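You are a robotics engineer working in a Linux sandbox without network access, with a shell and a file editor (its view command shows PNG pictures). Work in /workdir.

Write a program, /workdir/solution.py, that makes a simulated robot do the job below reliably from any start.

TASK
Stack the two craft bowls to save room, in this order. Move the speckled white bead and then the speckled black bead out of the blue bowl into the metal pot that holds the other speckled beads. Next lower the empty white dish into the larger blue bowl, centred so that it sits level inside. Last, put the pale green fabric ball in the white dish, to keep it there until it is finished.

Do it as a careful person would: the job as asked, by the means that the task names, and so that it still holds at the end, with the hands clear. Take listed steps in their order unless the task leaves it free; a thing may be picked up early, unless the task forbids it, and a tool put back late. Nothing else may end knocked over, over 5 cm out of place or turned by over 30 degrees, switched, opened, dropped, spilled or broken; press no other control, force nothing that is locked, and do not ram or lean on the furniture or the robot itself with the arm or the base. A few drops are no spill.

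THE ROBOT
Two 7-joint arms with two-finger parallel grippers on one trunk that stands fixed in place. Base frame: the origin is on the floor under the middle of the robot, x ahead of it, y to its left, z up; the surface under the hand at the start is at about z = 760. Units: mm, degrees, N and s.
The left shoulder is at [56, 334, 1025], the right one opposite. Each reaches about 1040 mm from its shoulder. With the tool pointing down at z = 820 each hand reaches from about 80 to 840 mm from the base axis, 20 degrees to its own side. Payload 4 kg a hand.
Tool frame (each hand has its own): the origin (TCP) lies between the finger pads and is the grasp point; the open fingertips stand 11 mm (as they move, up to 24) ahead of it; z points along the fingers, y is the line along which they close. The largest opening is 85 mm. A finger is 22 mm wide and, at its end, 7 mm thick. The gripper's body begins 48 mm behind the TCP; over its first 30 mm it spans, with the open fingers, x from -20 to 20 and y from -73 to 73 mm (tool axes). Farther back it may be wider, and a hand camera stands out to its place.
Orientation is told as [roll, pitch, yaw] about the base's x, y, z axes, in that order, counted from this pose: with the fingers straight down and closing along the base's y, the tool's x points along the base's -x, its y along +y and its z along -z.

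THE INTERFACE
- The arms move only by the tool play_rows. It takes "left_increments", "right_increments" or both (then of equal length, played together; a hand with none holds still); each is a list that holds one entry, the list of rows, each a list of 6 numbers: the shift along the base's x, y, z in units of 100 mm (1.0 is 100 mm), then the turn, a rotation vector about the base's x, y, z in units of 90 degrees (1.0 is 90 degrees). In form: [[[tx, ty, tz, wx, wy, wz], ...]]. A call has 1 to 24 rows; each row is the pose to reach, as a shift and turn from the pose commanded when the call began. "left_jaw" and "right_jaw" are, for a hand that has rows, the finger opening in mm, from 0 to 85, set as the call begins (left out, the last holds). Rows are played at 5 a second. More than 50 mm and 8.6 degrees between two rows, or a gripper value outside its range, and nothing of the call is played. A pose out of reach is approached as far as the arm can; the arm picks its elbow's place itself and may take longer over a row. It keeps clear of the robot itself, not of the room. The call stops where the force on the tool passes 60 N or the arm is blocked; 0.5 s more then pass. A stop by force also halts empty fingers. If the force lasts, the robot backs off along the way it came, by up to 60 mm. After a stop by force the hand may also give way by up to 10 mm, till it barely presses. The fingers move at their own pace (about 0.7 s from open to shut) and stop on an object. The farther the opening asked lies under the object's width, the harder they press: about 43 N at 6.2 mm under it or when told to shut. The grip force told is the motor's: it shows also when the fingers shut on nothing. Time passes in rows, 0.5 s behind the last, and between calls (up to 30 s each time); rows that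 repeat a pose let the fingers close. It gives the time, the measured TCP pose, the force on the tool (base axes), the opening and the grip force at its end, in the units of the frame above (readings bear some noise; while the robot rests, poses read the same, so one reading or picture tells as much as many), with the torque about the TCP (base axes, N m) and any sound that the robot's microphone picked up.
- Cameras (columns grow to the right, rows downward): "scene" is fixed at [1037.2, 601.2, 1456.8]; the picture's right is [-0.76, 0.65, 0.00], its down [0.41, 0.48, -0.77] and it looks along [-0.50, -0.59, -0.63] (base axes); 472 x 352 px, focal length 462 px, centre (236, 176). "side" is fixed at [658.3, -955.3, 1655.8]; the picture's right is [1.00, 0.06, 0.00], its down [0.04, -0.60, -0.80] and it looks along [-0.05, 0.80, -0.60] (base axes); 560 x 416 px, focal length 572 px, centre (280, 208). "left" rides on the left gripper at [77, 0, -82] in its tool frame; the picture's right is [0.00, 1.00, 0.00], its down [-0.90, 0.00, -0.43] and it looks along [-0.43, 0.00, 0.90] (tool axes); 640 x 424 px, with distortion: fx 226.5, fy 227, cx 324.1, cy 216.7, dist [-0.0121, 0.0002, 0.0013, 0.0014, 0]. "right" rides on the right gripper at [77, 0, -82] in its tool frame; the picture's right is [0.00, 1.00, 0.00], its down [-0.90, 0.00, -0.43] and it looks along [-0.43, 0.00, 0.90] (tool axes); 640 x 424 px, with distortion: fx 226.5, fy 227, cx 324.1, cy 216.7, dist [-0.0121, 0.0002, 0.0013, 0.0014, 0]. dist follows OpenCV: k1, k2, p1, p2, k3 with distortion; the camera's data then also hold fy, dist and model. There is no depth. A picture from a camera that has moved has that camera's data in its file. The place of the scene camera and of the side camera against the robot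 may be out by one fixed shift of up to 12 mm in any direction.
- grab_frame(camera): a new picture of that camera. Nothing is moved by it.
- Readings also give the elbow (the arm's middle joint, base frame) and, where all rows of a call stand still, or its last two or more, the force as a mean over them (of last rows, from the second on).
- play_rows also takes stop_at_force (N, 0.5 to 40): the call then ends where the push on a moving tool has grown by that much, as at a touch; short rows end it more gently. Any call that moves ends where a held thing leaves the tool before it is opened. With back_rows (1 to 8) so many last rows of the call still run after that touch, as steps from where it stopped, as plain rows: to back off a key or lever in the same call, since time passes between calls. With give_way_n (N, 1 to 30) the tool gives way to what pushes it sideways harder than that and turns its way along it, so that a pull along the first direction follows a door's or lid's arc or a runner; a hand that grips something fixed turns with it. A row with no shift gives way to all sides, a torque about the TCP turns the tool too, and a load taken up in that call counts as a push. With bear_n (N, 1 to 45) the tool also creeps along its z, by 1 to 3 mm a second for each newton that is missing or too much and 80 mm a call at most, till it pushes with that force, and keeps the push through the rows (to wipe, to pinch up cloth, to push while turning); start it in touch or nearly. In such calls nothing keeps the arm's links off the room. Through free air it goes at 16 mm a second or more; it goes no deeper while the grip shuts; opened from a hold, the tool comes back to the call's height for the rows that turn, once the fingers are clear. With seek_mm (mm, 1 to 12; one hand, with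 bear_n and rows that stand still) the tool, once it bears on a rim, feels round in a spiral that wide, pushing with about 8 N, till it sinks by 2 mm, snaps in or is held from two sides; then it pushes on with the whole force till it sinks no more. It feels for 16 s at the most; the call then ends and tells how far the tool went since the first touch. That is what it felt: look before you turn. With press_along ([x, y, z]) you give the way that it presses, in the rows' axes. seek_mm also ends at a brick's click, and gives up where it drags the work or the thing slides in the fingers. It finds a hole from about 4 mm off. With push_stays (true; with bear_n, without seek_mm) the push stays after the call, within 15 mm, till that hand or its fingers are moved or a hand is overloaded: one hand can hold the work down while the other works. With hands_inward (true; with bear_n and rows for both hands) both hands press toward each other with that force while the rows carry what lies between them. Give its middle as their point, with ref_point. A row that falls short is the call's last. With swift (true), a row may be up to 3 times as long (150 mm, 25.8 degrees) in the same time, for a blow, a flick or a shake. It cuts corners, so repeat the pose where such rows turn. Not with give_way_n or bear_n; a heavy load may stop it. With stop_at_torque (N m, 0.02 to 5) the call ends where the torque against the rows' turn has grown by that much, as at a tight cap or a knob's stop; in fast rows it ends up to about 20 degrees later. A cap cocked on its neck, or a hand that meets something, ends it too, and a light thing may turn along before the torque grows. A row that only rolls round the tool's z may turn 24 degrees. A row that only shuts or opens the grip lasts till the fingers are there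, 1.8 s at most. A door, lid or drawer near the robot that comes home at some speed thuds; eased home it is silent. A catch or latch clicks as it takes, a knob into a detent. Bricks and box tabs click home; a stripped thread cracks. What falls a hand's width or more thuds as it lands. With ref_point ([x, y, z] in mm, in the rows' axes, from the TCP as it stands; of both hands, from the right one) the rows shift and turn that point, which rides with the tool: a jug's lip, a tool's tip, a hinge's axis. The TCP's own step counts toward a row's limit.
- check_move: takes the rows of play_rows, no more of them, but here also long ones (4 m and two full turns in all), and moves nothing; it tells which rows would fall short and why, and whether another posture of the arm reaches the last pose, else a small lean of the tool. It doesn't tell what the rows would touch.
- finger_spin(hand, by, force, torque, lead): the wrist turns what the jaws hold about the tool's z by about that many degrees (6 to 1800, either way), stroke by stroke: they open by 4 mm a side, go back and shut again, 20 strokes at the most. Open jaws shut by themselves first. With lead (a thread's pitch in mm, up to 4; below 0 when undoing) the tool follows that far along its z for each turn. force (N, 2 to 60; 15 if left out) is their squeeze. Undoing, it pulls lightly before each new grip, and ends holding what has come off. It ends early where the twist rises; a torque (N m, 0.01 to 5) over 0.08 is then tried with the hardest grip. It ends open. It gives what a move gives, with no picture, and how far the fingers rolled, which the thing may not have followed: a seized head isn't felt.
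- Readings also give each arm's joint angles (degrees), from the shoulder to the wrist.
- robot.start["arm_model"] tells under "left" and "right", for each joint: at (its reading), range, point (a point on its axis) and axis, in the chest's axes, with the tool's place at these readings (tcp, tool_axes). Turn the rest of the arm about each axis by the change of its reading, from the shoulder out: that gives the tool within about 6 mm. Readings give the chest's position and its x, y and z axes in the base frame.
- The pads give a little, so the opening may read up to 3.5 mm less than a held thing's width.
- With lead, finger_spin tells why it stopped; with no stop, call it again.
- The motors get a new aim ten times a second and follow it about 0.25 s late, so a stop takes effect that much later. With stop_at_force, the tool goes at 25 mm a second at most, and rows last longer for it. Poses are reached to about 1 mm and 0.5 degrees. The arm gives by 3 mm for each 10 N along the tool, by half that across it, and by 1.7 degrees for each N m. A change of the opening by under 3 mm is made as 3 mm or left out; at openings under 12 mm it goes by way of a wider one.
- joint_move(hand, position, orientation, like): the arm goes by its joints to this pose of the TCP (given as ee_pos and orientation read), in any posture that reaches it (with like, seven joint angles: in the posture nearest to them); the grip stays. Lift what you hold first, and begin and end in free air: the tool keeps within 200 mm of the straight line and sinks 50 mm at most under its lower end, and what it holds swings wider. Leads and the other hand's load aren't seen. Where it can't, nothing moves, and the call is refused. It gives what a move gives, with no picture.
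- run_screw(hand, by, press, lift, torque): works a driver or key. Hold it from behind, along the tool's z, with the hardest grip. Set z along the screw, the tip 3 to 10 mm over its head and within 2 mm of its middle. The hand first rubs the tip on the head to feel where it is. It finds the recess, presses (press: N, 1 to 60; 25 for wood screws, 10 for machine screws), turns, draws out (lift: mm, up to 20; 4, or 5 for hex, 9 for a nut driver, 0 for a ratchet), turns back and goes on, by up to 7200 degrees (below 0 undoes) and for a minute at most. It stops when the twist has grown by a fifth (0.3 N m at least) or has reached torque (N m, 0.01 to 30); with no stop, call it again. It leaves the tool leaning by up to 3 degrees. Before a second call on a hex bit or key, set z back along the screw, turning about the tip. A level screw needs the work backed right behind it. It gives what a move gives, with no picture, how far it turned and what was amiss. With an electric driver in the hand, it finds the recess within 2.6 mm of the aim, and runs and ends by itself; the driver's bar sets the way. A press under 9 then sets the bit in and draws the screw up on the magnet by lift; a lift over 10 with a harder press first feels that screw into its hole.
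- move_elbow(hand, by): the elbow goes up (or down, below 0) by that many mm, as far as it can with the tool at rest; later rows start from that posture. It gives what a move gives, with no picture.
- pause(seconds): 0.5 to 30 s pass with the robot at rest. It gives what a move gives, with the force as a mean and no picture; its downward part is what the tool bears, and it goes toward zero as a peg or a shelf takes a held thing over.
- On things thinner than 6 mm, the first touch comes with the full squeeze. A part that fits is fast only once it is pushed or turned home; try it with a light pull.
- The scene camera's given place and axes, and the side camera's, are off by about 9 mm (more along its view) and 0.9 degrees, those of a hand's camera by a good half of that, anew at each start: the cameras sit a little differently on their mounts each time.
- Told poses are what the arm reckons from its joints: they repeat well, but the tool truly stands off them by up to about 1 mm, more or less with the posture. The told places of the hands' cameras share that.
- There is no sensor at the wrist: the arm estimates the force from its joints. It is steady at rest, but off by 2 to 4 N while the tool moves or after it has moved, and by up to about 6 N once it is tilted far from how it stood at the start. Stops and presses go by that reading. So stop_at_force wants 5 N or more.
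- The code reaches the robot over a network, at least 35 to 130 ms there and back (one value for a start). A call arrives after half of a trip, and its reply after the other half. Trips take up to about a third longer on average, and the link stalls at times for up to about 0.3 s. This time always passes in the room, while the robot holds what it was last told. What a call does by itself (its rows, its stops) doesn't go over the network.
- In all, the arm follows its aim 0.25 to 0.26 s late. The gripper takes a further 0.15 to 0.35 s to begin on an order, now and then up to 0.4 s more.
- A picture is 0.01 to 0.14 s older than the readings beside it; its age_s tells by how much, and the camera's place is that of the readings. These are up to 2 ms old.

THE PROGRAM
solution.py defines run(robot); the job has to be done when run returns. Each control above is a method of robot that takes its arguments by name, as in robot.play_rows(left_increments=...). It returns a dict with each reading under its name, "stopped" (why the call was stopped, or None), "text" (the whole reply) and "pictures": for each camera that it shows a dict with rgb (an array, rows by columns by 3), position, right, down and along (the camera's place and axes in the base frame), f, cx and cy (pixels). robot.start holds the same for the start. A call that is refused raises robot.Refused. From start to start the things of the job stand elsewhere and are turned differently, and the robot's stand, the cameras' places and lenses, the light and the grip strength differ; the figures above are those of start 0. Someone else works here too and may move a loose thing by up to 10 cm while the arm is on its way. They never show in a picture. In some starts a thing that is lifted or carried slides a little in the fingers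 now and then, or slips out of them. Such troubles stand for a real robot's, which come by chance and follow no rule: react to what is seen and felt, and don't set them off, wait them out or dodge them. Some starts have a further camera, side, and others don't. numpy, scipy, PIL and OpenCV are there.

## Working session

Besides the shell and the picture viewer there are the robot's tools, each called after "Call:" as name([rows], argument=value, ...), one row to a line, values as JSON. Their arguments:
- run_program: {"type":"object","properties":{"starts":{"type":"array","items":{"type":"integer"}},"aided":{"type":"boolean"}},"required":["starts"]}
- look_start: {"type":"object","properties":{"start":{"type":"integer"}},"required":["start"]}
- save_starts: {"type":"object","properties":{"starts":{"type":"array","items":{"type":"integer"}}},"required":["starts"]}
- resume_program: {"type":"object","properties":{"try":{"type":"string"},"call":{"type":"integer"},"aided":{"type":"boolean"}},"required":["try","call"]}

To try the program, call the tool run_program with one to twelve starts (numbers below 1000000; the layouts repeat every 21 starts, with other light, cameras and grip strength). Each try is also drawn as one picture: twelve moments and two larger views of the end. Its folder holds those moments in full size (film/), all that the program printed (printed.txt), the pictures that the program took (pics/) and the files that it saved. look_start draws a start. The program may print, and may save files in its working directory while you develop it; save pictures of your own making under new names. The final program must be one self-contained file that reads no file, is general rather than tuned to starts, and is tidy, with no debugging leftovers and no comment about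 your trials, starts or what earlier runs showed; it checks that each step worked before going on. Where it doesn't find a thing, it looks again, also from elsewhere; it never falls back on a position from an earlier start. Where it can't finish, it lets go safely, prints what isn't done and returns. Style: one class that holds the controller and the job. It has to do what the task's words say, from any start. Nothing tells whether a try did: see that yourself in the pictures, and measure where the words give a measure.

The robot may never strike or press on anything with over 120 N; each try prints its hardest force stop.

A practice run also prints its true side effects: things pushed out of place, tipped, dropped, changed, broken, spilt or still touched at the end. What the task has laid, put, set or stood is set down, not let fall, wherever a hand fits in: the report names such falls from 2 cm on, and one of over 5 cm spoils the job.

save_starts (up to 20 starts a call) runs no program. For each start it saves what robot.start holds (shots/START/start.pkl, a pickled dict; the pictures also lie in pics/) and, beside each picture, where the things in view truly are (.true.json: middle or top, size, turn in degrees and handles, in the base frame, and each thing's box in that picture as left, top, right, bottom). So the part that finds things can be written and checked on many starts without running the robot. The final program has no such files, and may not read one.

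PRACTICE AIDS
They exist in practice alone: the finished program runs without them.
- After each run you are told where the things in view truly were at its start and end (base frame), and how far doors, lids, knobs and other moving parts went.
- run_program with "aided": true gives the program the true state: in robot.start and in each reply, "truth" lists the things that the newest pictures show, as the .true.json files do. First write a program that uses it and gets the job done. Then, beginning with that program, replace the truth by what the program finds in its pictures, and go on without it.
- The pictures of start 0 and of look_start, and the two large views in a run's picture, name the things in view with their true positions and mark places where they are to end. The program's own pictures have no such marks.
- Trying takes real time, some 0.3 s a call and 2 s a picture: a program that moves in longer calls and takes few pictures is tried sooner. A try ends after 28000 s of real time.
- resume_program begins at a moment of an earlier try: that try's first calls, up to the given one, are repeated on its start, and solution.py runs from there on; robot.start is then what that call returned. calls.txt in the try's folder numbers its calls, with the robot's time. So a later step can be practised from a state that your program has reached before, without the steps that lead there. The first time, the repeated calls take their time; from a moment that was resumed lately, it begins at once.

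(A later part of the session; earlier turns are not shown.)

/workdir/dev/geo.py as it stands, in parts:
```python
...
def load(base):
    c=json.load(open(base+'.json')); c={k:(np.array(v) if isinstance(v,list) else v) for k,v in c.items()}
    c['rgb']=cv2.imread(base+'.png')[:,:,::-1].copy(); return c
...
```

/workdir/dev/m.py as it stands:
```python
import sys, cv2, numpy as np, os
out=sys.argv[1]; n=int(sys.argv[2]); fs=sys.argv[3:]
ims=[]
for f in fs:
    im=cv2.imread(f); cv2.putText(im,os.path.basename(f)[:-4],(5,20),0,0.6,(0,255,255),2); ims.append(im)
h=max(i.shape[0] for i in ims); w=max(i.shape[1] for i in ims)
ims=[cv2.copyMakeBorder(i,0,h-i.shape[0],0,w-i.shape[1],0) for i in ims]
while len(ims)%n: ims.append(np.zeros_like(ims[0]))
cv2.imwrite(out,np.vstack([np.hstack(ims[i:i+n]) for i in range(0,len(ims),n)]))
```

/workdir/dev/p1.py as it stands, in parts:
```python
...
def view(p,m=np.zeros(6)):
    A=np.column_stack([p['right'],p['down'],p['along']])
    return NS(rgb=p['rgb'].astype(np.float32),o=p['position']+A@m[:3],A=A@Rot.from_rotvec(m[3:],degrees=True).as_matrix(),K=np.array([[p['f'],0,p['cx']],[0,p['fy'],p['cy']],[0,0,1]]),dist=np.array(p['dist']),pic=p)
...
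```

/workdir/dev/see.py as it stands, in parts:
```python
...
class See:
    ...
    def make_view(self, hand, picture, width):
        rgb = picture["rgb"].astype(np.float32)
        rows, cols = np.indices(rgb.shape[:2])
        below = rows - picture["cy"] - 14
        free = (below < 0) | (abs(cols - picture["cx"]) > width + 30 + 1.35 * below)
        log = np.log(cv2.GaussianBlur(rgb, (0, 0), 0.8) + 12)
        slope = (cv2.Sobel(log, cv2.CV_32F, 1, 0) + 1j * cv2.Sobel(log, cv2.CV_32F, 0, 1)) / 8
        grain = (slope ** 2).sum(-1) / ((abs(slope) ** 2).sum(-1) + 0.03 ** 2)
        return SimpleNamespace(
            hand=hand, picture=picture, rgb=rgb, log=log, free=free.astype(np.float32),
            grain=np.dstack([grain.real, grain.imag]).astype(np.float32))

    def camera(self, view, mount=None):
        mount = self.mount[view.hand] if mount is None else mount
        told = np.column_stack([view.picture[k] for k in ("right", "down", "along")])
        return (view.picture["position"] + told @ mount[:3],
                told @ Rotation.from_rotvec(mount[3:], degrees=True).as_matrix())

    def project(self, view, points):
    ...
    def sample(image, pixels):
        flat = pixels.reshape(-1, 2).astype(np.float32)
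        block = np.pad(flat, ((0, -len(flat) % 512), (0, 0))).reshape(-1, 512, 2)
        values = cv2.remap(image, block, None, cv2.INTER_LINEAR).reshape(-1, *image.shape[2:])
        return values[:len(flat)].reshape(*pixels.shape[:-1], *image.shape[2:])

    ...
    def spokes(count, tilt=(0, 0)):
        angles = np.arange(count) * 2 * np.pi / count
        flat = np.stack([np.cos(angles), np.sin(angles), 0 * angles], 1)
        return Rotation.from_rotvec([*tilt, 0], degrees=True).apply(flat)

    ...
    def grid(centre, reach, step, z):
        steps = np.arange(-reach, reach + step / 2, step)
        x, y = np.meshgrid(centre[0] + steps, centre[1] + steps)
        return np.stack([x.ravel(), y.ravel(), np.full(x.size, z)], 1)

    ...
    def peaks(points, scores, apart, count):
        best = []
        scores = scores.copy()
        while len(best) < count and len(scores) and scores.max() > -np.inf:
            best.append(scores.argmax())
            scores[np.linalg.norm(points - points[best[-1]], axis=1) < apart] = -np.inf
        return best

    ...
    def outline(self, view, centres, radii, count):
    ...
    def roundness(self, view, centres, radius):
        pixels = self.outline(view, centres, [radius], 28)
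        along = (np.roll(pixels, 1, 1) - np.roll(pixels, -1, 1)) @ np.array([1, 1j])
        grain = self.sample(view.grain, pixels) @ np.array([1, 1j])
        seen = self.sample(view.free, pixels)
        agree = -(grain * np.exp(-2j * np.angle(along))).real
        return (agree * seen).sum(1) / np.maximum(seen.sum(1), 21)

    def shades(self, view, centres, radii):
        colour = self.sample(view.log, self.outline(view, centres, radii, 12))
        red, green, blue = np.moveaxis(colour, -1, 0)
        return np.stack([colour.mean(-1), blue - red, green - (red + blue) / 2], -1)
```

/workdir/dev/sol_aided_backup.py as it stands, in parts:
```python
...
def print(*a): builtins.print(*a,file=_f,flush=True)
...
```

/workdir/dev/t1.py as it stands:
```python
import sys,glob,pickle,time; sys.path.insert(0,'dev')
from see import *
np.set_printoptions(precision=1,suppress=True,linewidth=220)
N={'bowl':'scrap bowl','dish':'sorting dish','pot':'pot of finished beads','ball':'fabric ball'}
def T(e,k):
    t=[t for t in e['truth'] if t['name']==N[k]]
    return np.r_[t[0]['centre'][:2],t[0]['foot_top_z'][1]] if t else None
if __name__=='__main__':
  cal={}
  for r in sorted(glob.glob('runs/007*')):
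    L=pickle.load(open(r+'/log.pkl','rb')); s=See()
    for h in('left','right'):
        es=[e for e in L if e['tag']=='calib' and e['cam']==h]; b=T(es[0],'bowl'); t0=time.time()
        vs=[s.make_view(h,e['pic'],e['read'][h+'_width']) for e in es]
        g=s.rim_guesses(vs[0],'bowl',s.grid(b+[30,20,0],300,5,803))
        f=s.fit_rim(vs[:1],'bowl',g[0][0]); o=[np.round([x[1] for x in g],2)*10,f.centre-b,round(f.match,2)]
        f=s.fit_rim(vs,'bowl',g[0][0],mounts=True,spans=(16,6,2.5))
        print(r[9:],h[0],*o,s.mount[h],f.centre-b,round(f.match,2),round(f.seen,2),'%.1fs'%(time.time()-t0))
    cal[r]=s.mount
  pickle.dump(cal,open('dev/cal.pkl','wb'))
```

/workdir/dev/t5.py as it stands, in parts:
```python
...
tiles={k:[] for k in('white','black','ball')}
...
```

View /workdir/dev/m1.png

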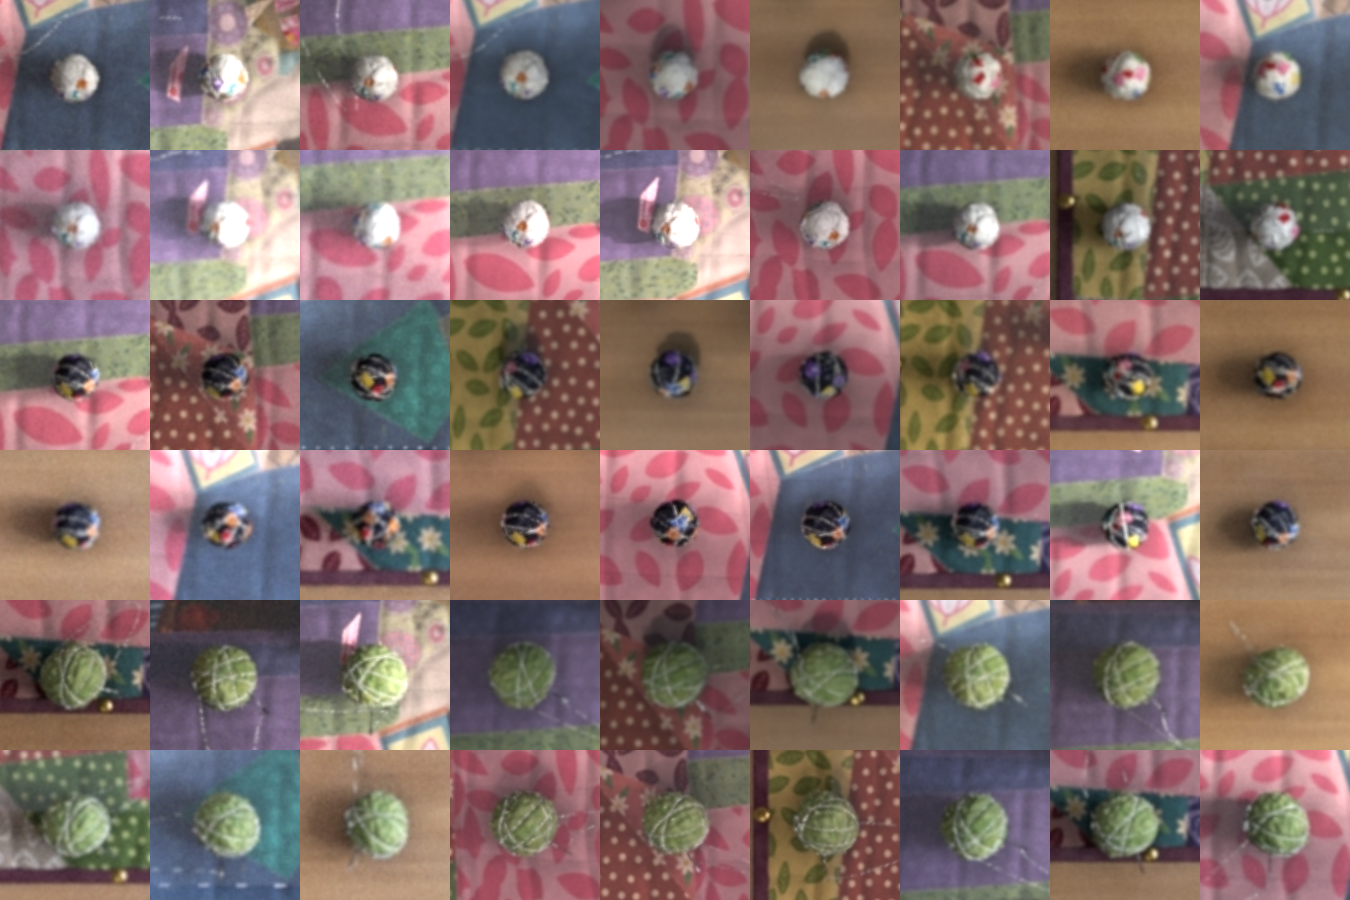

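```bash
cd /workdir; cat >> dev/see.py <<'E'

    def relief(self, pair, centres, radius):
        disc = np.concatenate([self.spokes(n) * r for n, r in ((5, 0.2), (11, 0.45), (17, 0.7))])
        disc[:, 2] = np.sqrt(1 - (disc ** 2).sum(1))
        cap = centres[:, None] + disc * radius
        origin = self.camera(pair[0])[0]
        floor = origin + (cap - origin) * (centres[:, None, 2:] - radius - origin[2]) / (cap[..., 2:] - origin[2])

        def pattern(view, points):
            colour = self.sample(view.log, self.project(view, points))
            colour -= colour.mean(1, keepdims=True)
            return colour / np.sqrt((colour ** 2).mean((1, 2), keepdims=True) + 0.03 ** 2)

        first = pattern(pair[0], cap)
        raised, flat = (((first - pattern(pair[1], p)) ** 2).mean((1, 2)) + 0.1 for p in (cap, floor))
        return np.log(flat / raised)
E
cat > dev/t6.py <<'E'
import sys; sys.path.insert(0,'dev')
from t1 import *
sets=pickle.load(open('dev/sets.pkl','rb'))
RAD={'white':12.5,'black':12.5,'ball':17.3}
out=[]; t0=time.time()
for n,q in enumerate(sets):
    s=See(); s.mount['right']=q['mount']; k=q['k']; R=RAD[k]; c=q['pos'][k]
    vs=[s.make_view('right',p,w) for p,w in zip(q['pics'],q['w'])][:2]
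    g=np.concatenate([s.grid(c+[1,1,0],130,3,z+R) for z in(760,766)])
    for v in vs: g=g[s.sample(v.free,s.outline(v,g,[R],4)).min(1)>.99]
    ro=np.mean([s.roundness(v,g,R) for v in vs],0); re=s.relief(vs,g,R)
    sc=ro+0.25*re
    for i in s.peaks(g,sc,R,14):
        p=g[i]
        gg=np.concatenate([s.grid(p,3,1,p[2]+dz) for dz in(-3,-1.5,0,1.5,3)])
        ro2=np.mean([s.roundness(v,gg,R) for v in vs],0); re2=s.relief(vs,gg,R); j=(ro2+.25*re2).argmax(); p=gg[j:j+1]
        sh=np.concatenate([s.shades(v,p,np.array([.25,.5,.75])*R)[0] for v in vs]); ou=np.concatenate([s.shades(v,p,np.array([1.4,1.9])*R)[0] for v in vs])
        what=[kk for kk,pp in q['pos'].items() if np.linalg.norm((pp-p[0])[:2])<8]
        near=[kk for kk,pp in q['pos'].items() if np.linalg.norm((pp-p[0])[:2])<25]
        out.append(dict(n=n,k=k,what=what[0] if what else 'near' if near else 'other',ro=ro2[j],re=re2[j],err=p[0]-c,p=p[0],med=np.median(sh,0),sd=sh.std(0),lo=np.percentile(sh[:,0],20),rel=np.median(sh,0)-np.median(ou,0),glob=np.median([np.median(v.log.mean(-1)[v.free>0]) for v in vs])))
    if not any(o['n']==n and o['what']==k for o in out): print('miss',n,q['r'],k)
pickle.dump(out,open('dev/rows.pkl','wb')); print(time.time()-t0)
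np.set_printoptions(precision=2)
for k in RAD:
    x=[q for q in out if q['k']==k and q['what']==k]; print(k,len(x))
    for n in('ro','re','err','med','sd','rel'): print('   ',n,*np.percentile([q[n] for q in x],[0,10,50,100],axis=0))
    print('    sum',np.percentile([q['ro']+.25*q['re'] for q in x],[0,10,50,100]),'glob',np.percentile([q['med'][0]-q['glob'] for q in x],[0,10,50,100]))
    x=[q for q in out if q['k']==k and q['what']=='other']; print('  other',len(x),*[np.percentile([f(q) for q in x],[50,90,99,100]) for f in(lambda q:q['ro'],lambda q:q['re'],lambda q:q['ro']+.25*q['re'])])
E
python dev/t6.py
```

```text
miss 11 runs/008_start12 ball
miss 23 runs/008_start2 ball
miss 41 runs/008_start6 ball
miss 44 runs/008_start6 ball
miss 54 runs/007_start10 white
miss 55 runs/007_start10 black
miss 56 runs/007_start10 black
miss 58 runs/007_start12 white
miss 59 runs/007_start12 black
miss 60 runs/007_start12 black
miss 62 runs/007_start13 white
miss 63 runs/007_start13 black
miss 65 runs/007_start13 ball
miss 66 runs/007_start18 white
miss 70 runs/007_start3 white
miss 71 runs/007_start3 black
miss 74 runs/007_start4 white
miss 75 runs/007_start4 black
miss 78 runs/007_start6 white
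miss 79 runs/007_start6 black
miss 82 runs/007_start7 white
miss 83 runs/007_start7 black
miss 85 runs/007_start7 ball
miss 86 runs/007_start8 white
miss 87 runs/007_start8 black
miss 89 runs/007_start8 ball
miss 90 runs/007_start9 white
miss 91 runs/007_start9 black
84.95620679855347
white 19
    ro 0.18615188961453874 0.4411975217449699 0.6824971390795191 0.9423908129216885
    re 0.9732856154441833 1.3582654476165772 1.6949526071548462 2.1092987060546875
    err [-6. -3. -4.] [-2.2 -3.  -4. ] [-1.  -1.  -2.5] [1.  4.  0.5]
    med [ 4.78 -0.16 -0.04] [ 4.93 -0.11 -0.03] [ 5.09 -0.03 -0.  ] [5.57 0.03 0.01]
    sd [0.12 0.06 0.01] [0.14 0.06 0.02] [0.22 0.1  0.02] [0.3  0.15 0.09]
    rel [ 0.3  -0.34 -0.17] [ 0.33 -0.32 -0.08] [0.43 0.13 0.09] [0.76 0.5  0.18]
    sum [0.52 0.86 1.09 1.46] glob [0.22 0.44 0.56 0.96]
  other 280 [0.13 0.4  0.59 0.68] [1.58 2.24 2.73 2.99] [0.52 0.72 0.96 1.14]
black 32
    ro 0.23742932441951226 0.32122728130851547 0.4961861754891377 0.694758286672648
    re 1.0314695835113525 1.3173271298408509 1.8878335356712341 2.801865339279175
    err [-7. -6. -9.] [-2.  -5.9 -4.5] [ 0.   -1.   -1.25] [6.  6.  1.5]
    med [ 3.68 -0.31 -0.09] [ 3.87 -0.12 -0.07] [ 4.22 -0.02 -0.05] [ 4.65  0.14 -0.  ]
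    sd [0.28 0.15 0.05] [0.28 0.2  0.06] [0.37 0.25 0.09] [0.53 0.32 0.14]
    rel [-0.54 -0.5  -0.17] [-0.47 -0.33 -0.11] [-0.2  -0.16 -0.07] [0.46 0.55 0.14]
    sum [0.59 0.68 0.93 1.29] glob [-0.92 -0.8  -0.43  0.2 ]
  other 383 [0.11 0.32 0.57 0.79] [1.58 2.22 2.62 2.81] [0.48 0.71 0.92 1.23]
ball 21
    ro 0.4668979376684887 0.5260028321504068 0.594253679361473 0.6952404198702287
    re 0.7041674256324768 0.9754886627197266 1.4513695240020752 1.9398399591445923
    err [-2.  -4.  -5.2] [-1.  -2.  -3.7] [ 1.   0.  -2.2] [3.  2.  0.8]
    med [ 4.44 -0.31  0.14] [ 4.61 -0.25  0.15] [ 4.79 -0.2   0.18] [ 5.13 -0.13  0.2 ]
    sd [0.12 0.04 0.03] [0.15 0.04 0.04] [0.25 0.05 0.04] [0.42 0.06 0.05]
    rel [-0.43 -0.5   0.03] [-0.15 -0.31  0.18] [ 0.08 -0.08  0.2 ] [0.4  0.27 0.4 ]
    sum [0.71 0.79 0.96 1.09] glob [-0.01  0.04  0.16  0.56]
  other 292 [0.2  0.42 0.79 0.8 ] [0.92 1.83 2.62 2.87] [0.42 0.78 1.05 1.08]
```

```bash
cd /workdir; cat >> dev/see.py <<'E'

    SPHERES = {
        "white": (12.5, (0.15, -0.2, -0.05, 0.0, 0.0), (3.0, 0.18, 0.05, 0.45, 0.25)),
        "black": (12.5, (-3.0, -0.3, -0.12, 0.26, 0.13), (0.2, 0.35, 0.01, 1.0, 1.0)),
        "ball": (17.3, (-0.4, -0.4, 0.12, 0.1, 0.0), (3.0, -0.05, 0.26, 0.5, 0.12)),
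    }

    def off_colour(self, views, kind, centres):
        radius, low, high = self.SPHERES[kind]
        shades = np.concatenate([self.shades(v, centres, radius * np.array([0.4, 0.75])) - [v.level, 0, 0] for v in views], 1)
        looks = np.hstack([np.median(shades, 1), shades[..., :2].std(1)])
        return (abs(looks - np.clip(looks, low, high)) / [1.0, 0.4, 0.15, 0.4, 0.25]).sum(1)

    def sphere_scores(self, pair, kind, centres):
        radius = self.SPHERES[kind][0]
        return (np.mean([self.roundness(v, centres, radius) for v in pair], 0)
                + 0.3 * np.clip(self.relief(pair, centres, radius), -1, 1) - self.off_colour(pair, kind, centres))

    def spheres(self, pair, kind, centres, count=5):
        radius = self.SPHERES[kind][0]
        for view in pair:
            centres = centres[self.sample(view.free, self.project(view, centres)) > 0.99]
        centres = centres[self.off_colour(pair, kind, centres) < 0.15] if len(centres) else centres
        if not len(centres): return []
        found = []
        for i in self.peaks(centres, self.sphere_scores(pair, kind, centres), radius, count):
            near = np.concatenate([self.grid(centres[i], 3, 1, centres[i, 2] + dz) for dz in (-3, 0, 3)])
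            scores = self.sphere_scores(pair, kind, near)
            found.append((scores.max(), near[scores.argmax()]))
        return sorted(found, key=lambda f: -f[0])
E
sed -i 's/hand=hand, picture=picture, rgb=rgb, log=log,/hand=hand, picture=picture, rgb=rgb, log=log, level=float(np.median(log.mean(-1)[free])),/' dev/see.py
sed -i 's/(5,3,7)/(5,7,3)/g; s/add(.black.,(15,16,16)/add("black",(15,16,16)/' dev/t5.py; python dev/t5.py
cat > dev/t6.py <<'E'
import sys; sys.path.insert(0,'dev')
from t1 import *
sets=pickle.load(open('dev/sets.pkl','rb'))
out=[]; t0=time.time(); tiles=[]
for n,q in enumerate(sets):
    s=See(); s.mount['right']=q['mount']; k=q['k']; R=s.SPHERES[k][0]; c=q['pos'][k]
    vs=[s.make_view('right',p,w) for p,w in zip(q['pics'],q['w'])][:2]
    g=np.concatenate([s.grid(c+[1,1,0],200,3,z+R) for z in(760,766)])
    f=s.spheres(vs,k,g)
    hit=[x for x in f if np.linalg.norm((x[1]-c)[:2])<8]; oth=[x for x in f if np.linalg.norm((x[1]-c)[:2])>20]
    h=hit[0][0] if hit else -1; o=oth[0][0] if oth else -1
    out.append((k,h,o,*(hit[0][1]-c if hit else [0,0,0])))
    if h<.65 or o>.55:
        p=c[None].astype(float); print(n,q['r'][5:],k,'%.2f %.2f'%(h,o),oth[0][1]-c if oth else '','| %.2f %.2f %.2f'%(np.mean([s.roundness(v,p,R) for v in vs]),s.relief(vs,p,R)[0],s.off_colour(vs,k,p)[0]),[s.sample(v.free,s.project(v,p))[0] for v in vs])
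        for p in ([c] if h<.65 else [])+([oth[0][1]] if o>.55 else []):
            gg=s.grid(p,40,80/149,p[2]); m=int(round(len(gg)**.5)); im=s.sample(vs[1].rgb,s.project(vs[1],gg)).reshape(m,m,3)[:150,:150]
            im=np.clip(im*1.2,0,255).astype(np.uint8)[:,:,::-1].transpose(1,0,2)[::-1,::-1].copy(); cv2.putText(im,f"{n} {k} {'T' if p is c else 'F'}",(2,14),0,.5,(0,255,255),1); tiles.append(im)
print(time.time()-t0); np.set_printoptions(precision=2)
for k in s.SPHERES: print(k,*np.percentile([o[1:] for o in out if o[0]==k],[0,10,50,90,100],axis=0).T)
while len(tiles)%8: tiles.append(tiles[0]*0)
cv2.imwrite('dev/m1.png',np.vstack([np.hstack(tiles[i:i+8]) for i in range(0,len(tiles),8)]))
E
python dev/t6.py
```

```text
0 008_start1 white 1.10 0.69 [56.  13.  -8.5] | 0.69 1.18 0.00 [np.float32(1.0), np.float32(1.0)]
3 008_start1 white 0.77 0.74 [-55.   83.    0.5] | 0.31 0.40 0.00 [np.float32(1.0), np.float32(1.0)]
6 008_start1 white 0.94 0.66 [ 99.  -34.   -8.5] | 0.49 0.87 0.00 [np.float32(1.0), np.float32(1.0)]
11 008_start12 ball -1.00 0.37 [161.  -24.   -0.7] | 0.35 0.90 0.00 [np.float32(1.0), np.float32(0.0)]
15 008_start12 white 1.14 0.82 [-21.  203.    9.5] | 0.85 0.74 0.00 [np.float32(1.0), np.float32(1.0)]
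19 008_start2 black 0.67 1.16 [ 78.  146.    0.5] | 0.34 1.73 0.03 [np.float32(1.0), np.float32(1.0)]
22 008_start2 black 0.74 0.66 [ 138.  -136.    -6.5] | 0.34 1.55 0.00 [np.float32(1.0), np.float32(1.0)]
23 008_start2 ball -1.00 0.45 [ 65.  -94.   -6.7] | 0.35 0.99 0.00 [np.float32(1.0), np.float32(0.0)]
25 008_start2 black 0.87 0.80 [152.  -44.    0.5] | 0.57 1.96 0.00 [np.float32(1.0), np.float32(1.0)]
30 008_start3 white 0.91 0.62 [49.  49.   3.5] | 0.48 1.00 0.00 [np.float32(1.0), np.float32(1.0)]
33 008_start3 white 0.68 0.61 [107.  -16.   -2.5] | 0.36 0.97 0.00 [np.float32(1.0), np.float32(1.0)]
34 008_start3 black 0.60 0.65 [ 136.  -153.    -7.5] | 0.25 1.17 0.00 [np.float32(1.0), np.float32(1.0)]
36 008_start6 white 1.04 0.62 [ 91.  -19.    3.5] | 0.61 1.61 0.00 [np.float32(1.0), np.float32(1.0)]
40 008_start6 black 0.96 0.61 [ 65.  -81.   -8.5] | 0.61 1.59 0.00 [np.float32(1.0), np.float32(1.0)]
43 008_start6 black 0.89 0.63 [  7.  170.   -2.5] | 0.51 2.24 0.00 [np.float32(1.0), np.float32(1.0)]
45 008_start7 white 0.98 0.65 [ 96.  -20.   -2.5] | 0.50 1.37 0.00 [np.float32(1.0), np.float32(1.0)]
49 008_start7 black 0.79 0.68 [  7.  -78.   -8.5] | 0.49 1.58 0.00 [np.float32(1.0), np.float32(1.0)]
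55 007_start10 black 0.82 0.78 [-2.  40.   1.5] | 0.27 2.36 0.00 [np.float32(1.0), np.float32(1.0)]
58 007_start12 white 1.16 0.59 [ 35.   -2.  -10.5] | 0.84 2.33 0.00 [np.float32(1.0), np.float32(1.0)]
59 007_start12 black 0.84 0.92 [ 4.  36.   1.5] | 0.45 2.34 0.00 [np.float32(1.0), np.float32(1.0)]
63 007_start13 black 0.84 0.69 [-2.  39.   1.5] | 0.49 2.04 0.00 [np.float32(1.0), np.float32(1.0)]
65 007_start13 ball 0.87 0.67 [115.   94.    5.3] | 0.57 0.86 0.00 [np.float32(1.0), np.float32(1.0)]
67 007_start18 black 0.79 0.70 [ 2.  35.  -1.5] | 0.41 2.16 0.00 [np.float32(1.0), np.float32(1.0)]
71 007_start3 black 0.79 0.68 [  1.   49.  -10.5] | 0.40 2.25 0.00 [np.float32(1.0), np.float32(1.0)]
75 007_start4 black 0.77 0.73 [ 1.  44.  -4.5] | 0.46 1.93 0.00 [np.float32(1.0), np.float32(1.0)]
78 007_start6 white 1.15 0.59 [ 36.   -5.  -10.5] | 0.81 2.20 0.00 [np.float32(1.0), np.float32(1.0)]
79 007_start6 black 0.78 0.89 [ 3.  38.   1.5] | 0.45 2.26 0.00 [np.float32(1.0), np.float32(1.0)]
83 007_start7 black 0.80 0.73 [ 3.  39.   1.5] | 0.49 2.52 0.00 [np.float32(1.0), np.float32(1.0)]
84 007_start7 black 0.81 0.57 [-158.     8.    -1.5] | 0.46 2.73 0.00 [np.float32(1.0), np.float32(1.0)]
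87 007_start8 black 0.80 0.69 [ 4.  37.  -4.5] | 0.44 2.25 0.00 [np.float32(1.0), np.float32(1.0)]
89 007_start8 ball 0.68 0.56 [113.  101.    2.3] | 0.32 1.27 0.00 [np.float32(0.0), np.float32(0.09375)]
91 007_start9 black 0.70 0.70 [-2.  41.  -1.5] | 0.46 2.42 0.00 [np.float32(1.0), np.float32(1.0)]
92 007_start9 black 0.84 0.56 [-160.   -10.    -1.5] | 0.50 2.55 0.00 [np.float32(1.0), np.float32(1.0)]
93 007_start9 ball 0.91 0.56 [122.   96.    5.3] | 0.51 1.03 0.00 [np.float32(1.0), np.float32(1.0)]
51.65543723106384
white [0.68 0.92 1.07 1.14 1.24] [-0.09  0.05  0.49  0.67  0.82] [-2. -1.  0.  1.  1.] [-3. -2. -1.  0.  1.] [-5.5 -4.5 -1.5  2.1  3.5]
black [0.6  0.73 0.83 0.9  1.  ] [0.25 0.31 0.55 0.78 1.16] [-2. -1.  0.  2.  4.] [-7. -5. -1.  1.  4.] [-8.5 -4.8  1.   3.5  3.5]
ball [-1.    0.73  0.89  0.98  1.01] [-0.4  -0.08  0.23  0.49  0.67] [-2. -1.  0.  1.  2.] [-4. -2.  0.  1.  1.] [-4.7  -3.7  -0.7   0.69  2.3 ]
```

View /workdir/dev/m1.png

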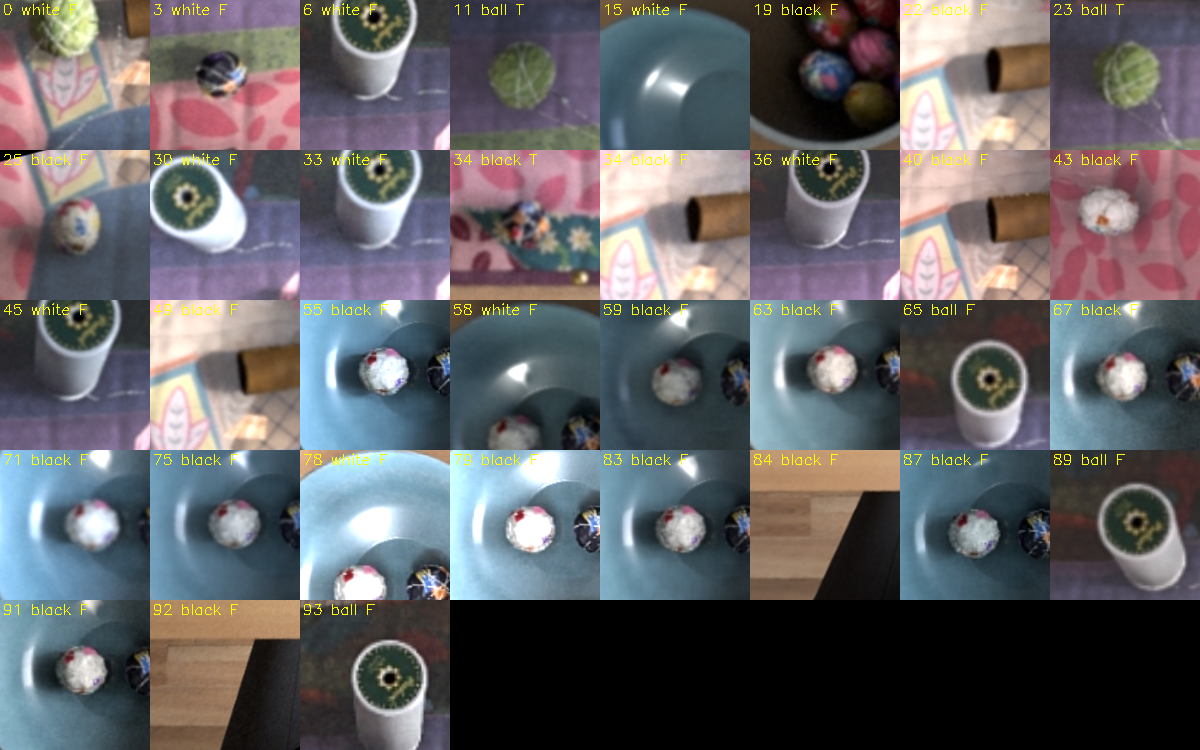

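```bash
cd /workdir; cat > dev/t7.py <<'E'
import sys; sys.path.insert(0,'dev')
from t1 import *
sets=pickle.load(open('dev/sets.pkl','rb'))
np.set_printoptions(precision=2)
def grain(rgb,sig,off,w,eps):
    log=np.log(cv2.GaussianBlur(rgb,(0,0),sig)+off)@(np.array([[1/3,1/3,1/3],[-1,0,1],[-.5,1,-.5]])*np.array(w)[:,None]).T.astype(np.float32)
    sl=(cv2.Sobel(log,cv2.CV_32F,1,0)+1j*cv2.Sobel(log,cv2.CV_32F,0,1))/8
    g=(sl**2).sum(-1)/((abs(sl)**2).sum(-1)+eps**2); return np.dstack([g.real,g.imag]).astype(np.float32)
V=[]
for q in sets:
    s=See(); s.mount['right']=q['mount']; vs=[s.make_view('right',p,w) for p,w in zip(q['pics'],q['w'])][:2]
    if min(s.sample(v.free,s.project(v,q['pos'][q['k']][None]))[0] for v in vs)>.99:
        for v in vs: v.log=v.grain=None; v.rgb=None; v.free=v.free.astype(np.float16)
        V.append((s,q,vs))
for sig,off,w,eps in[(.8,12,(1.7,.7,.8),.03),(.8,12,(1,1,2),.03),(.8,12,(1,2,4),.05),(.8,12,(1,2,4),.1),(1.2,12,(1,2,4),.05),(1.2,12,(.5,2,4),.05),(1.2,25,(1,2,6),.05),(1.2,12,(1,3,6),.1),(1.6,12,(1,2,5),.06)]:
    res={k:[] for k in('white','black','ball')}
    for s,q,vs in V:
        k=q['k']; R=s.SPHERES[k][0]; c=q['pos'][k]; g=s.grid(c,14,1,c[2]); sc=0
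        for v in vs:
            vv=SimpleNamespace(**vars(v)); vv.free=v.free.astype(np.float32); vv.grain=grain(v.picture['rgb'].astype(np.float32),sig,off,w,eps); sc=sc+s.roundness(vv,g,R)/2
        d=np.linalg.norm((g-c)[:,:2],axis=1); res[k].append((d[sc.argmax()],sc[d<3].max(),sc[d<3].max()-sc[d>5].max()))
    print(sig,off,w,eps)
    for k in res: a=np.array(res[k]); print('   ',k,'err',np.percentile(a[:,0],[50,90,100]),'sc',np.percentile(a[:,1],[0,10,50]),'margin',np.percentile(a[:,2],[0,10,50]))
E
python dev/t7.py
```

```text
0.8 12 (1.7, 0.7, 0.8) 0.03
    white err [1.41 2.51 9.06] sc [0.39 0.61 0.77] margin [-0.03  0.13  0.26]
    black err [ 1.41  4.4  15.65] sc [0.31 0.42 0.49] margin [-0.09  0.01  0.07]
    ball err [1.   2.   2.24] sc [0.47 0.51 0.62] margin [0.12 0.14 0.27]
0.8 12 (1, 1, 2) 0.03
    white err [1.41 2.24 3.16] sc [0.4  0.61 0.8 ] margin [0.   0.13 0.29]
    black err [1.   2.09 4.  ] sc [0.37 0.47 0.54] margin [0.01 0.07 0.15]
    ball err [1. 2. 2.] sc [0.53 0.61 0.73] margin [0.2  0.23 0.3 ]
0.8 12 (1, 2, 4) 0.05
    white err [1.41 2.24 3.61] sc [0.42 0.62 0.8 ] margin [0.03 0.16 0.36]
    black err [1.   2.   2.24] sc [0.37 0.47 0.56] margin [0.04 0.12 0.22]
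    ball err [1. 2. 2.] sc [0.55 0.65 0.76] margin [0.2  0.24 0.34]
0.8 12 (1, 2, 4) 0.1
    white err [1.41 2.24 3.61] sc [0.32 0.52 0.7 ] margin [0.05 0.2  0.37]
    black err [1.   2.   2.24] sc [0.33 0.42 0.5 ] margin [0.03 0.14 0.25]
    ball err [1. 2. 2.] sc [0.43 0.56 0.67] margin [0.18 0.25 0.34]
1.2 12 (1, 2, 4) 0.05
    white err [1.41 2.24 3.61] sc [0.41 0.62 0.81] margin [0.04 0.13 0.32]
    black err [ 1.41  2.09 12.53] sc [0.35 0.47 0.56] margin [-0.02  0.09  0.2 ]
    ball err [1. 2. 2.] sc [0.55 0.65 0.77] margin [0.2  0.21 0.31]
1.2 12 (0.5, 2, 4) 0.05
    white err [1.41 2.24 3.61] sc [0.37 0.61 0.77] margin [0.06 0.18 0.36]
    black err [1.41 2.24 3.16] sc [0.36 0.45 0.57] margin [0.   0.13 0.25]
    ball err [1. 2. 2.] sc [0.48 0.65 0.76] margin [0.14 0.21 0.31]
1.2 25 (1, 2, 6) 0.05
    white err [1.41 2.24 3.61] sc [0.43 0.65 0.77] margin [0.04 0.14 0.32]
    black err [1.   2.09 2.24] sc [0.37 0.46 0.55] margin [0.01 0.11 0.21]
    ball err [1. 2. 2.] sc [0.54 0.68 0.8 ] margin [0.14 0.18 0.3 ]
1.2 12 (1, 3, 6) 0.1
    white err [1.41 2.24 3.61] sc [0.33 0.57 0.74] margin [0.05 0.17 0.36]
    black err [ 1.41  2.24 12.53] sc [0.35 0.44 0.55] margin [-0.    0.12  0.24]
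    ball err [1.   2.   2.24] sc [0.45 0.62 0.72] margin [0.16 0.22 0.33]
1.6 12 (1, 2, 5) 0.06
    white err [1.41 2.24 3.61] sc [0.36 0.6  0.77] margin [0.04 0.12 0.28]
    black err [ 1.41  2.24 12.53] sc [0.34 0.47 0.55] margin [-0.06  0.09  0.19]
    ball err [1.   2.   2.24] sc [0.52 0.65 0.76] margin [0.15 0.17 0.27]
```

```bash
cd /workdir; python - <<'E'
s=open('dev/see.py').read()
s=s.replace('''        slope = (cv2.Sobel(log, cv2.CV_32F, 1, 0) + 1j * cv2.Sobel(log, cv2.CV_32F, 0, 1)) / 8
        grain = (slope ** 2).sum(-1) / ((abs(slope) ** 2).sum(-1) + 0.03 ** 2)
''','''        shade = log @ np.float32([[1 / 3, 1 / 3, 1 / 3], [-1, 0, 1], [-0.5, 1, -0.5]]).T
        shade[..., 0] -= np.median(shade[free, 0])
        slope = (cv2.Sobel(shade, cv2.CV_32F, 1, 0) + 1j * cv2.Sobel(shade, cv2.CV_32F, 0, 1)) * np.float32([1, 2, 4]) / 8
        grain = (slope ** 2).sum(-1) / ((abs(slope) ** 2).sum(-1) + 0.06 ** 2)
''').replace("level=float(np.median(log.mean(-1)[free])),","shade=shade,")
i=s.index("    def shades("); j=s.index("    def relief(")
s=s[:i]+'''    def shades(self, view, centres, radii):
        return self.sample(view.shade, self.outline(view, centres, radii, 12))

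'''+s[j:]
s=s.replace(" - [v.level, 0, 0]","")
s=s.replace('''        return np.log(flat / raised)''','''        self.raised=raised
        return np.log(flat / raised)''')
open('dev/see.py','w').write(s)
E
cat > dev/t8.py <<'E'
import sys; sys.path.insert(0,'dev')
from t1 import *
sets=pickle.load(open('dev/sets.pkl','rb'))
np.set_printoptions(precision=2)
out=[]
def desc(s,vs,p,R):
    sh=np.concatenate([s.shades(v,p,R*np.array([.25,.55,.8])) for v in vs],1)[0]
    re=s.relief(vs,p,R)[0]
    return dict(ro=np.mean([s.roundness(v,p,R) for v in vs]),re=re,raised=s.raised[0],q=np.percentile(sh,[20,50,80],axis=0).T.ravel(),sd=sh.std(0))
for n,q in enumerate(sets):
    s=See(); s.mount['right']=q['mount']; k=q['k']; R=s.SPHERES[k][0]; c=q['pos'][k]
    vs=[s.make_view('right',p,w) for p,w in zip(q['pics'],q['w'])][:2]
    g=np.concatenate([s.grid(c+[1,1,0],200,3,z+R) for z in(760,766)])
    for sc,p in s.spheres(vs,k,g,7):
        d=np.linalg.norm((p-c)[:2]); what=[kk for kk,pp in q['pos'].items() if np.linalg.norm((pp-p)[:2])<16]
        out.append(dict(n=n,k=k,t=d<6,what=what[0] if what else 'other',sc=sc,off=p-c,**desc(s,vs,p[None],R)))
pickle.dump(out,open('dev/rows.pkl','wb'))
for k in s.SPHERES:
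    x=[o for o in out if o['k']==k and o['t']]; print(k,len(x),sum(q['k']==k for q in sets))
    for f in('sc','ro','re','raised','q','sd','off'): print('  ',f,*np.percentile([o[f] for o in x],[0,100] if f=='q' else [0,10,50,100],axis=0))
    for o in sorted([o for o in out if o['k']==k and not o['t']],key=lambda o:-o['sc'])[:11]: print('   F',o['n'],o['what'],*['%s %.2f'%(f,o[f]) for f in('sc','ro','re','raised')],o['q'],o['sd'])
E
python dev/t8.py
```

```text
white 28 28
   sc 0.7338262798253518 0.9067805995595745 1.0812390347207494 1.171818175776679
   ro 0.4338262679044228 0.6067805876386455 0.7812390227998207 0.8718181638557502
   re 1.0442724227905273 1.137283980846405 1.5654157400131226 2.772416114807129
   raised 0.11105812340974808 0.12500817328691483 0.15235164761543274 0.31385836005210876
   q [-0.03  0.21  0.39 -0.28 -0.16 -0.11 -0.17 -0.03 -0.03] [0.62 0.9  1.03 0.08 0.11 0.12 0.   0.02 0.03]
   sd [0.12 0.06 0.01] [0.18 0.06 0.02] [0.26 0.09 0.05] [0.34 0.15 0.09]
   off [-2.  -2.  -5.5] [-1.3 -2.  -2.5] [ 0.  -1.   0.5] [2.  2.  3.5]
   F 30 white sc 0.80 ro 0.50 re 1.53 raised 0.14 [ 0.61  0.76  0.88 -0.18 -0.08 -0.01 -0.14 -0.04 -0.  ] [0.13 0.08 0.06]
   F 39 white sc 0.77 ro 0.47 re 1.41 raised 0.15 [ 0.7   0.89  1.02 -0.22 -0.12 -0.01 -0.16 -0.05 -0.  ] [0.17 0.09 0.07]
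   F 0 other sc 0.66 ro 0.38 re 1.13 raised 0.44 [ 0.46  0.54  0.6  -0.18 -0.08 -0.04 -0.1  -0.06 -0.03] [0.09 0.07 0.04]
   F 3 black sc 0.66 ro 0.58 re 1.73 raised 0.18 [-0.3  -0.02  0.42 -0.16  0.04  0.12 -0.07 -0.05 -0.03] [0.44 0.18 0.06]
   F 15 other sc 0.64 ro 0.34 re 1.19 raised 0.66 [0.23 0.44 0.7  0.09 0.14 0.21 0.02 0.03 0.05] [0.25 0.06 0.01]
   F 33 white sc 0.61 ro 0.32 re 0.97 raised 0.25 [ 0.46  0.68  0.88 -0.25 -0.1  -0.01 -0.15 -0.04 -0.01] [0.19 0.13 0.11]
   F 45 other sc 0.61 ro 0.31 re 1.41 raised 0.17 [ 0.1   0.39  0.65  0.1   0.12  0.13 -0.04 -0.02 -0.01] [0.3  0.02 0.02]
   F 36 other sc 0.61 ro 0.31 re 1.28 raised 0.37 [ 0.04  0.22  0.43  0.03  0.04  0.05 -0.06 -0.05 -0.04] [0.22 0.01 0.01]
   F 33 other sc 0.58 ro 0.28 re 1.37 raised 0.34 [ 0.18  0.42  0.6   0.13  0.15  0.16 -0.03 -0.02 -0.02] [0.26 0.02 0.02]
   F 6 other sc 0.58 ro 0.28 re 1.61 raised 0.22 [ 0.09  0.44  0.62  0.03  0.04  0.06 -0.03 -0.02 -0.01] [0.3  0.03 0.01]
   F 3 other sc 0.58 ro 0.37 re 0.70 raised 0.52 [ 0.75  0.83  0.9   0.05  0.05  0.06 -0.01 -0.01 -0.  ] [0.18 0.02 0.02]
black 38 38
   sc 0.671675612040453 0.779665279155695 0.8522168747987559 1.083930324758984
   ro 0.371675600119524 0.479665267234766 0.5522168628778269 0.783930312838055
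   re 1.0594804286956787 1.2546829104423523 1.91958886384964 2.801865339279175
   raised 0.1504412591457367 0.17370532006025313 0.24927161633968353 0.5513625144958496
   q [-1.14 -0.68 -0.35 -0.57 -0.26 -0.12 -0.17 -0.09 -0.06] [-0.03  0.21  0.53  0.    0.23  0.37 -0.04 -0.    0.07]
   sd [0.27 0.15 0.05] [0.31 0.21 0.05] [0.43 0.26 0.07] [0.54 0.34 0.13]
   off [-2.  -3.  -2.5] [-1.3 -2.  -1.8] [ 0.  -1.   1.5] [1.  2.  3.5]
   F 19 other sc 1.08 ro 0.78 re 1.53 raised 0.26 [-0.66 -0.2  -0.01 -0.08  0.2   0.47 -0.2  -0.04 -0.01] [0.35 0.28 0.11]
   F 59 white sc 0.94 ro 0.74 re 2.45 raised 0.17 [-0.03  0.22  0.4  -0.06 -0.02  0.01 -0.02  0.01  0.02] [0.27 0.09 0.06]
   F 19 other sc 0.88 ro 0.58 re 1.61 raised 0.27 [-0.93 -0.26 -0.03 -0.06  0.16  0.45 -0.22 -0.05  0.01] [0.45 0.27 0.12]
   F 19 white sc 0.87 ro 0.57 re 1.54 raised 0.17 [-0.05  0.21  0.47 -0.26 -0.14 -0.11 -0.07  0.    0.02] [0.27 0.11 0.06]
   F 25 white sc 0.85 ro 0.61 re 1.21 raised 0.18 [-0.12  0.21  0.47 -0.16 -0.1  -0.   -0.02  0.    0.01] [0.3  0.15 0.05]
   F 79 white sc 0.75 ro 0.73 re 2.13 raised 0.14 [ 0.04  0.39  0.46 -0.05 -0.01  0.   -0.03 -0.01 -0.  ] [0.27 0.1  0.07]
   F 59 black sc 0.71 ro 0.41 re 1.03 raised 0.81 [-1.06 -0.8  -0.17 -0.08  0.09  0.24 -0.03  0.01  0.05] [0.44 0.2  0.05]
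   F 67 white sc 0.68 ro 0.74 re 2.69 raised 0.13 [ 0.17  0.49  0.64 -0.07 -0.05 -0.04 -0.03 -0.01 -0.  ] [0.28 0.1  0.07]
   F 55 white sc 0.66 ro 0.40 re 1.20 raised 0.22 [-0.22  0.37  0.61  0.09  0.1   0.13  0.    0.01  0.03] [0.44 0.12 0.07]
   F 83 white sc 0.64 ro 0.67 re 2.13 raised 0.19 [-0.    0.47  0.66 -0.04 -0.01  0.   -0.04 -0.    0.  ] [0.34 0.08 0.06]
   F 46 white sc 0.63 ro 0.55 re 0.92 raised 0.12 [-0.06  0.24  0.74 -0.07 -0.01  0.01 -0.06 -0.01  0.01] [0.39 0.08 0.04]
ball 26 28
   sc 0.7826880616349433 0.8818554470682751 1.0393760230811346 1.1990422181111877
   ro 0.4933485490483497 0.5818554351473462 0.7421560169813427 0.8990422061902587
   re 0.7041674256324768 0.96163010597229 1.1627832055091858 1.7807202339172363
   raised 0.12244127690792084 0.13524605333805084 0.1694563329219818 0.31381481885910034
   q [-0.33 -0.03  0.14 -0.39 -0.32 -0.27  0.11  0.14  0.17] [ 0.33  0.64  0.84 -0.17 -0.13 -0.08  0.16  0.19  0.23]
   sd [0.12 0.04 0.03] [0.15 0.04 0.04] [0.26 0.05 0.04] [0.44 0.06 0.05]
   off [-2.  -4.  -6.7] [-1.  -2.  -3.7] [ 0.5  0.  -2.2] [ 2.   1.  -0.7]
   F 65 other sc 0.62 ro 0.61 re 0.43 raised 1.64 [-0.38 -0.19  0.17 -0.26 -0.08  0.02  0.03  0.12  0.17] [0.3  0.16 0.06]
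   F 93 other sc 0.54 ro 0.55 re 0.65 raised 1.19 [-0.49 -0.29  0.08 -0.23 -0.02  0.07  0.05  0.15  0.19] [0.32 0.16 0.07]
   F 53 other sc 0.50 ro 0.26 re 0.83 raised 0.95 [-0.22 -0.17 -0.1  -0.11 -0.08 -0.05  0.15  0.17  0.19] [0.11 0.03 0.03]
   F 41 other sc 0.50 ro 0.40 re 0.48 raised 1.25 [-0.51 -0.42 -0.29 -0.33 -0.32 -0.3   0.21  0.26  0.27] [0.16 0.06 0.06]
   F 53 white sc 0.49 ro 0.21 re 0.94 raised 0.32 [-0.24 -0.17  0.42 -0.1  -0.06 -0.01 -0.02  0.11  0.16] [0.33 0.1  0.12]
   F 89 other sc 0.49 ro 0.53 re 0.29 raised 1.84 [-0.52 -0.24  0.13 -0.28 -0.08  0.03  0.06  0.13  0.18] [0.35 0.17 0.07]
   F 29 ball sc 0.47 ro 0.20 re 0.92 raised 0.32 [-0.3   0.05  0.28 -0.19 -0.13 -0.07  0.13  0.18  0.23] [0.27 0.06 0.06]
   F 61 ball sc 0.46 ro 0.16 re 2.50 raised 0.18 [ 0.35  0.65  0.87 -0.23 -0.16 -0.11  0.03  0.16  0.22] [0.27 0.07 0.09]
   F 57 ball sc 0.45 ro 0.15 re 1.04 raised 0.24 [-0.14  0.09  0.49 -0.22 -0.18 -0.12  0.03  0.13  0.19] [0.32 0.08 0.08]
   F 29 other sc 0.44 ro 0.18 re 0.90 raised 0.67 [-0.27 -0.19 -0.05 -0.08 -0.05 -0.02  0.13  0.15  0.17] [0.17 0.04 0.03]
   F 69 ball sc 0.44 ro 0.14 re 1.49 raised 0.23 [-0.35 -0.12  0.35 -0.23 -0.15 -0.04  0.01  0.1   0.18] [0.36 0.11 0.09]
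```

```bash
cd /workdir; python dev/m.py dev/m1.png 2 start0/pics/000_scene.png start0/pics/000_side.png shots/7/pics/000_scene.png shots/16/pics/000_scene.png; python - <<'E'
import glob,pickle
seen={}
for r in ['runs/008_start2','runs/007_start10','runs/007_start3']:
    L=pickle.load(open(r+'/log.pkl','rb'))
    for e in L:
        for t in e['truth']:
            if 'foot_top_z' in t and 'scrap' not in t['name'] and 'bead' not in t['name']: seen.setdefault(t['name'],(r[5:],t['centre'],t['size'],t['foot_top_z']))
for k,v in seen.items(): print(k,v)
E
```

```text
sorting dish ('008_start2', [553.0, 171.0, 776.0], [100.0, 98.0, 31.0], [760.0, 791.0])
fabric ball ('008_start2', [855.0, -220.0, 781.0], [34.0, 36.0, 30.0], [766.0, 796.0])
frosted craft mat ('008_start2', [884.0, -150.0, 765.0], [457.0, 305.0, 2.0], [764.0, 766.0])
leather thimble ('008_start2', [866.0, -275.0, 772.0], [46.0, 25.0, 12.0], [766.0, 778.0])
thread spool ('008_start2', [957.0, -132.0, 791.0], [36.0, 35.0, 50.0], [766.0, 816.0])
glass-headed pin ('008_start2', [961.0, 33.0, 809.0], [36.0, 4.0, 4.0], [792.0, 827.0])
long darning needle ('008_start2', [962.0, -1.0, 817.0], [60.0, 1.0, 1.0], [789.0, 845.0])
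pincushion ('008_start2', [975.0, 18.0, 788.0], [67.0, 66.0, 44.0], [766.0, 810.0])
threaded needle ('008_start2', [854.0, -228.0, 787.0], [44.0, 1.0, 1.0], [785.0, 789.0])
small aluminium pot ('008_start2', [971.0, -355.0, 796.0], [122.0, 148.0, 61.0], [766.0, 826.0])
thread cone ('008_start2', [975.0, -357.0, 787.0], [37.0, 36.0, 72.0], [768.0, 806.0])
sewing box ('008_start2', [842.0, -531.0, 785.0], [169.0, 270.0, 43.0], [764.0, 807.0])
lid ('007_start10', [1080.0, 180.0, 839.0], [54.0, 54.0, 15.0], [831.0, 846.0])
craft scale ('007_start3', [960.0, 485.0, 769.0], [170.0, 220.0, 18.0], [760.0, 778.0])
```

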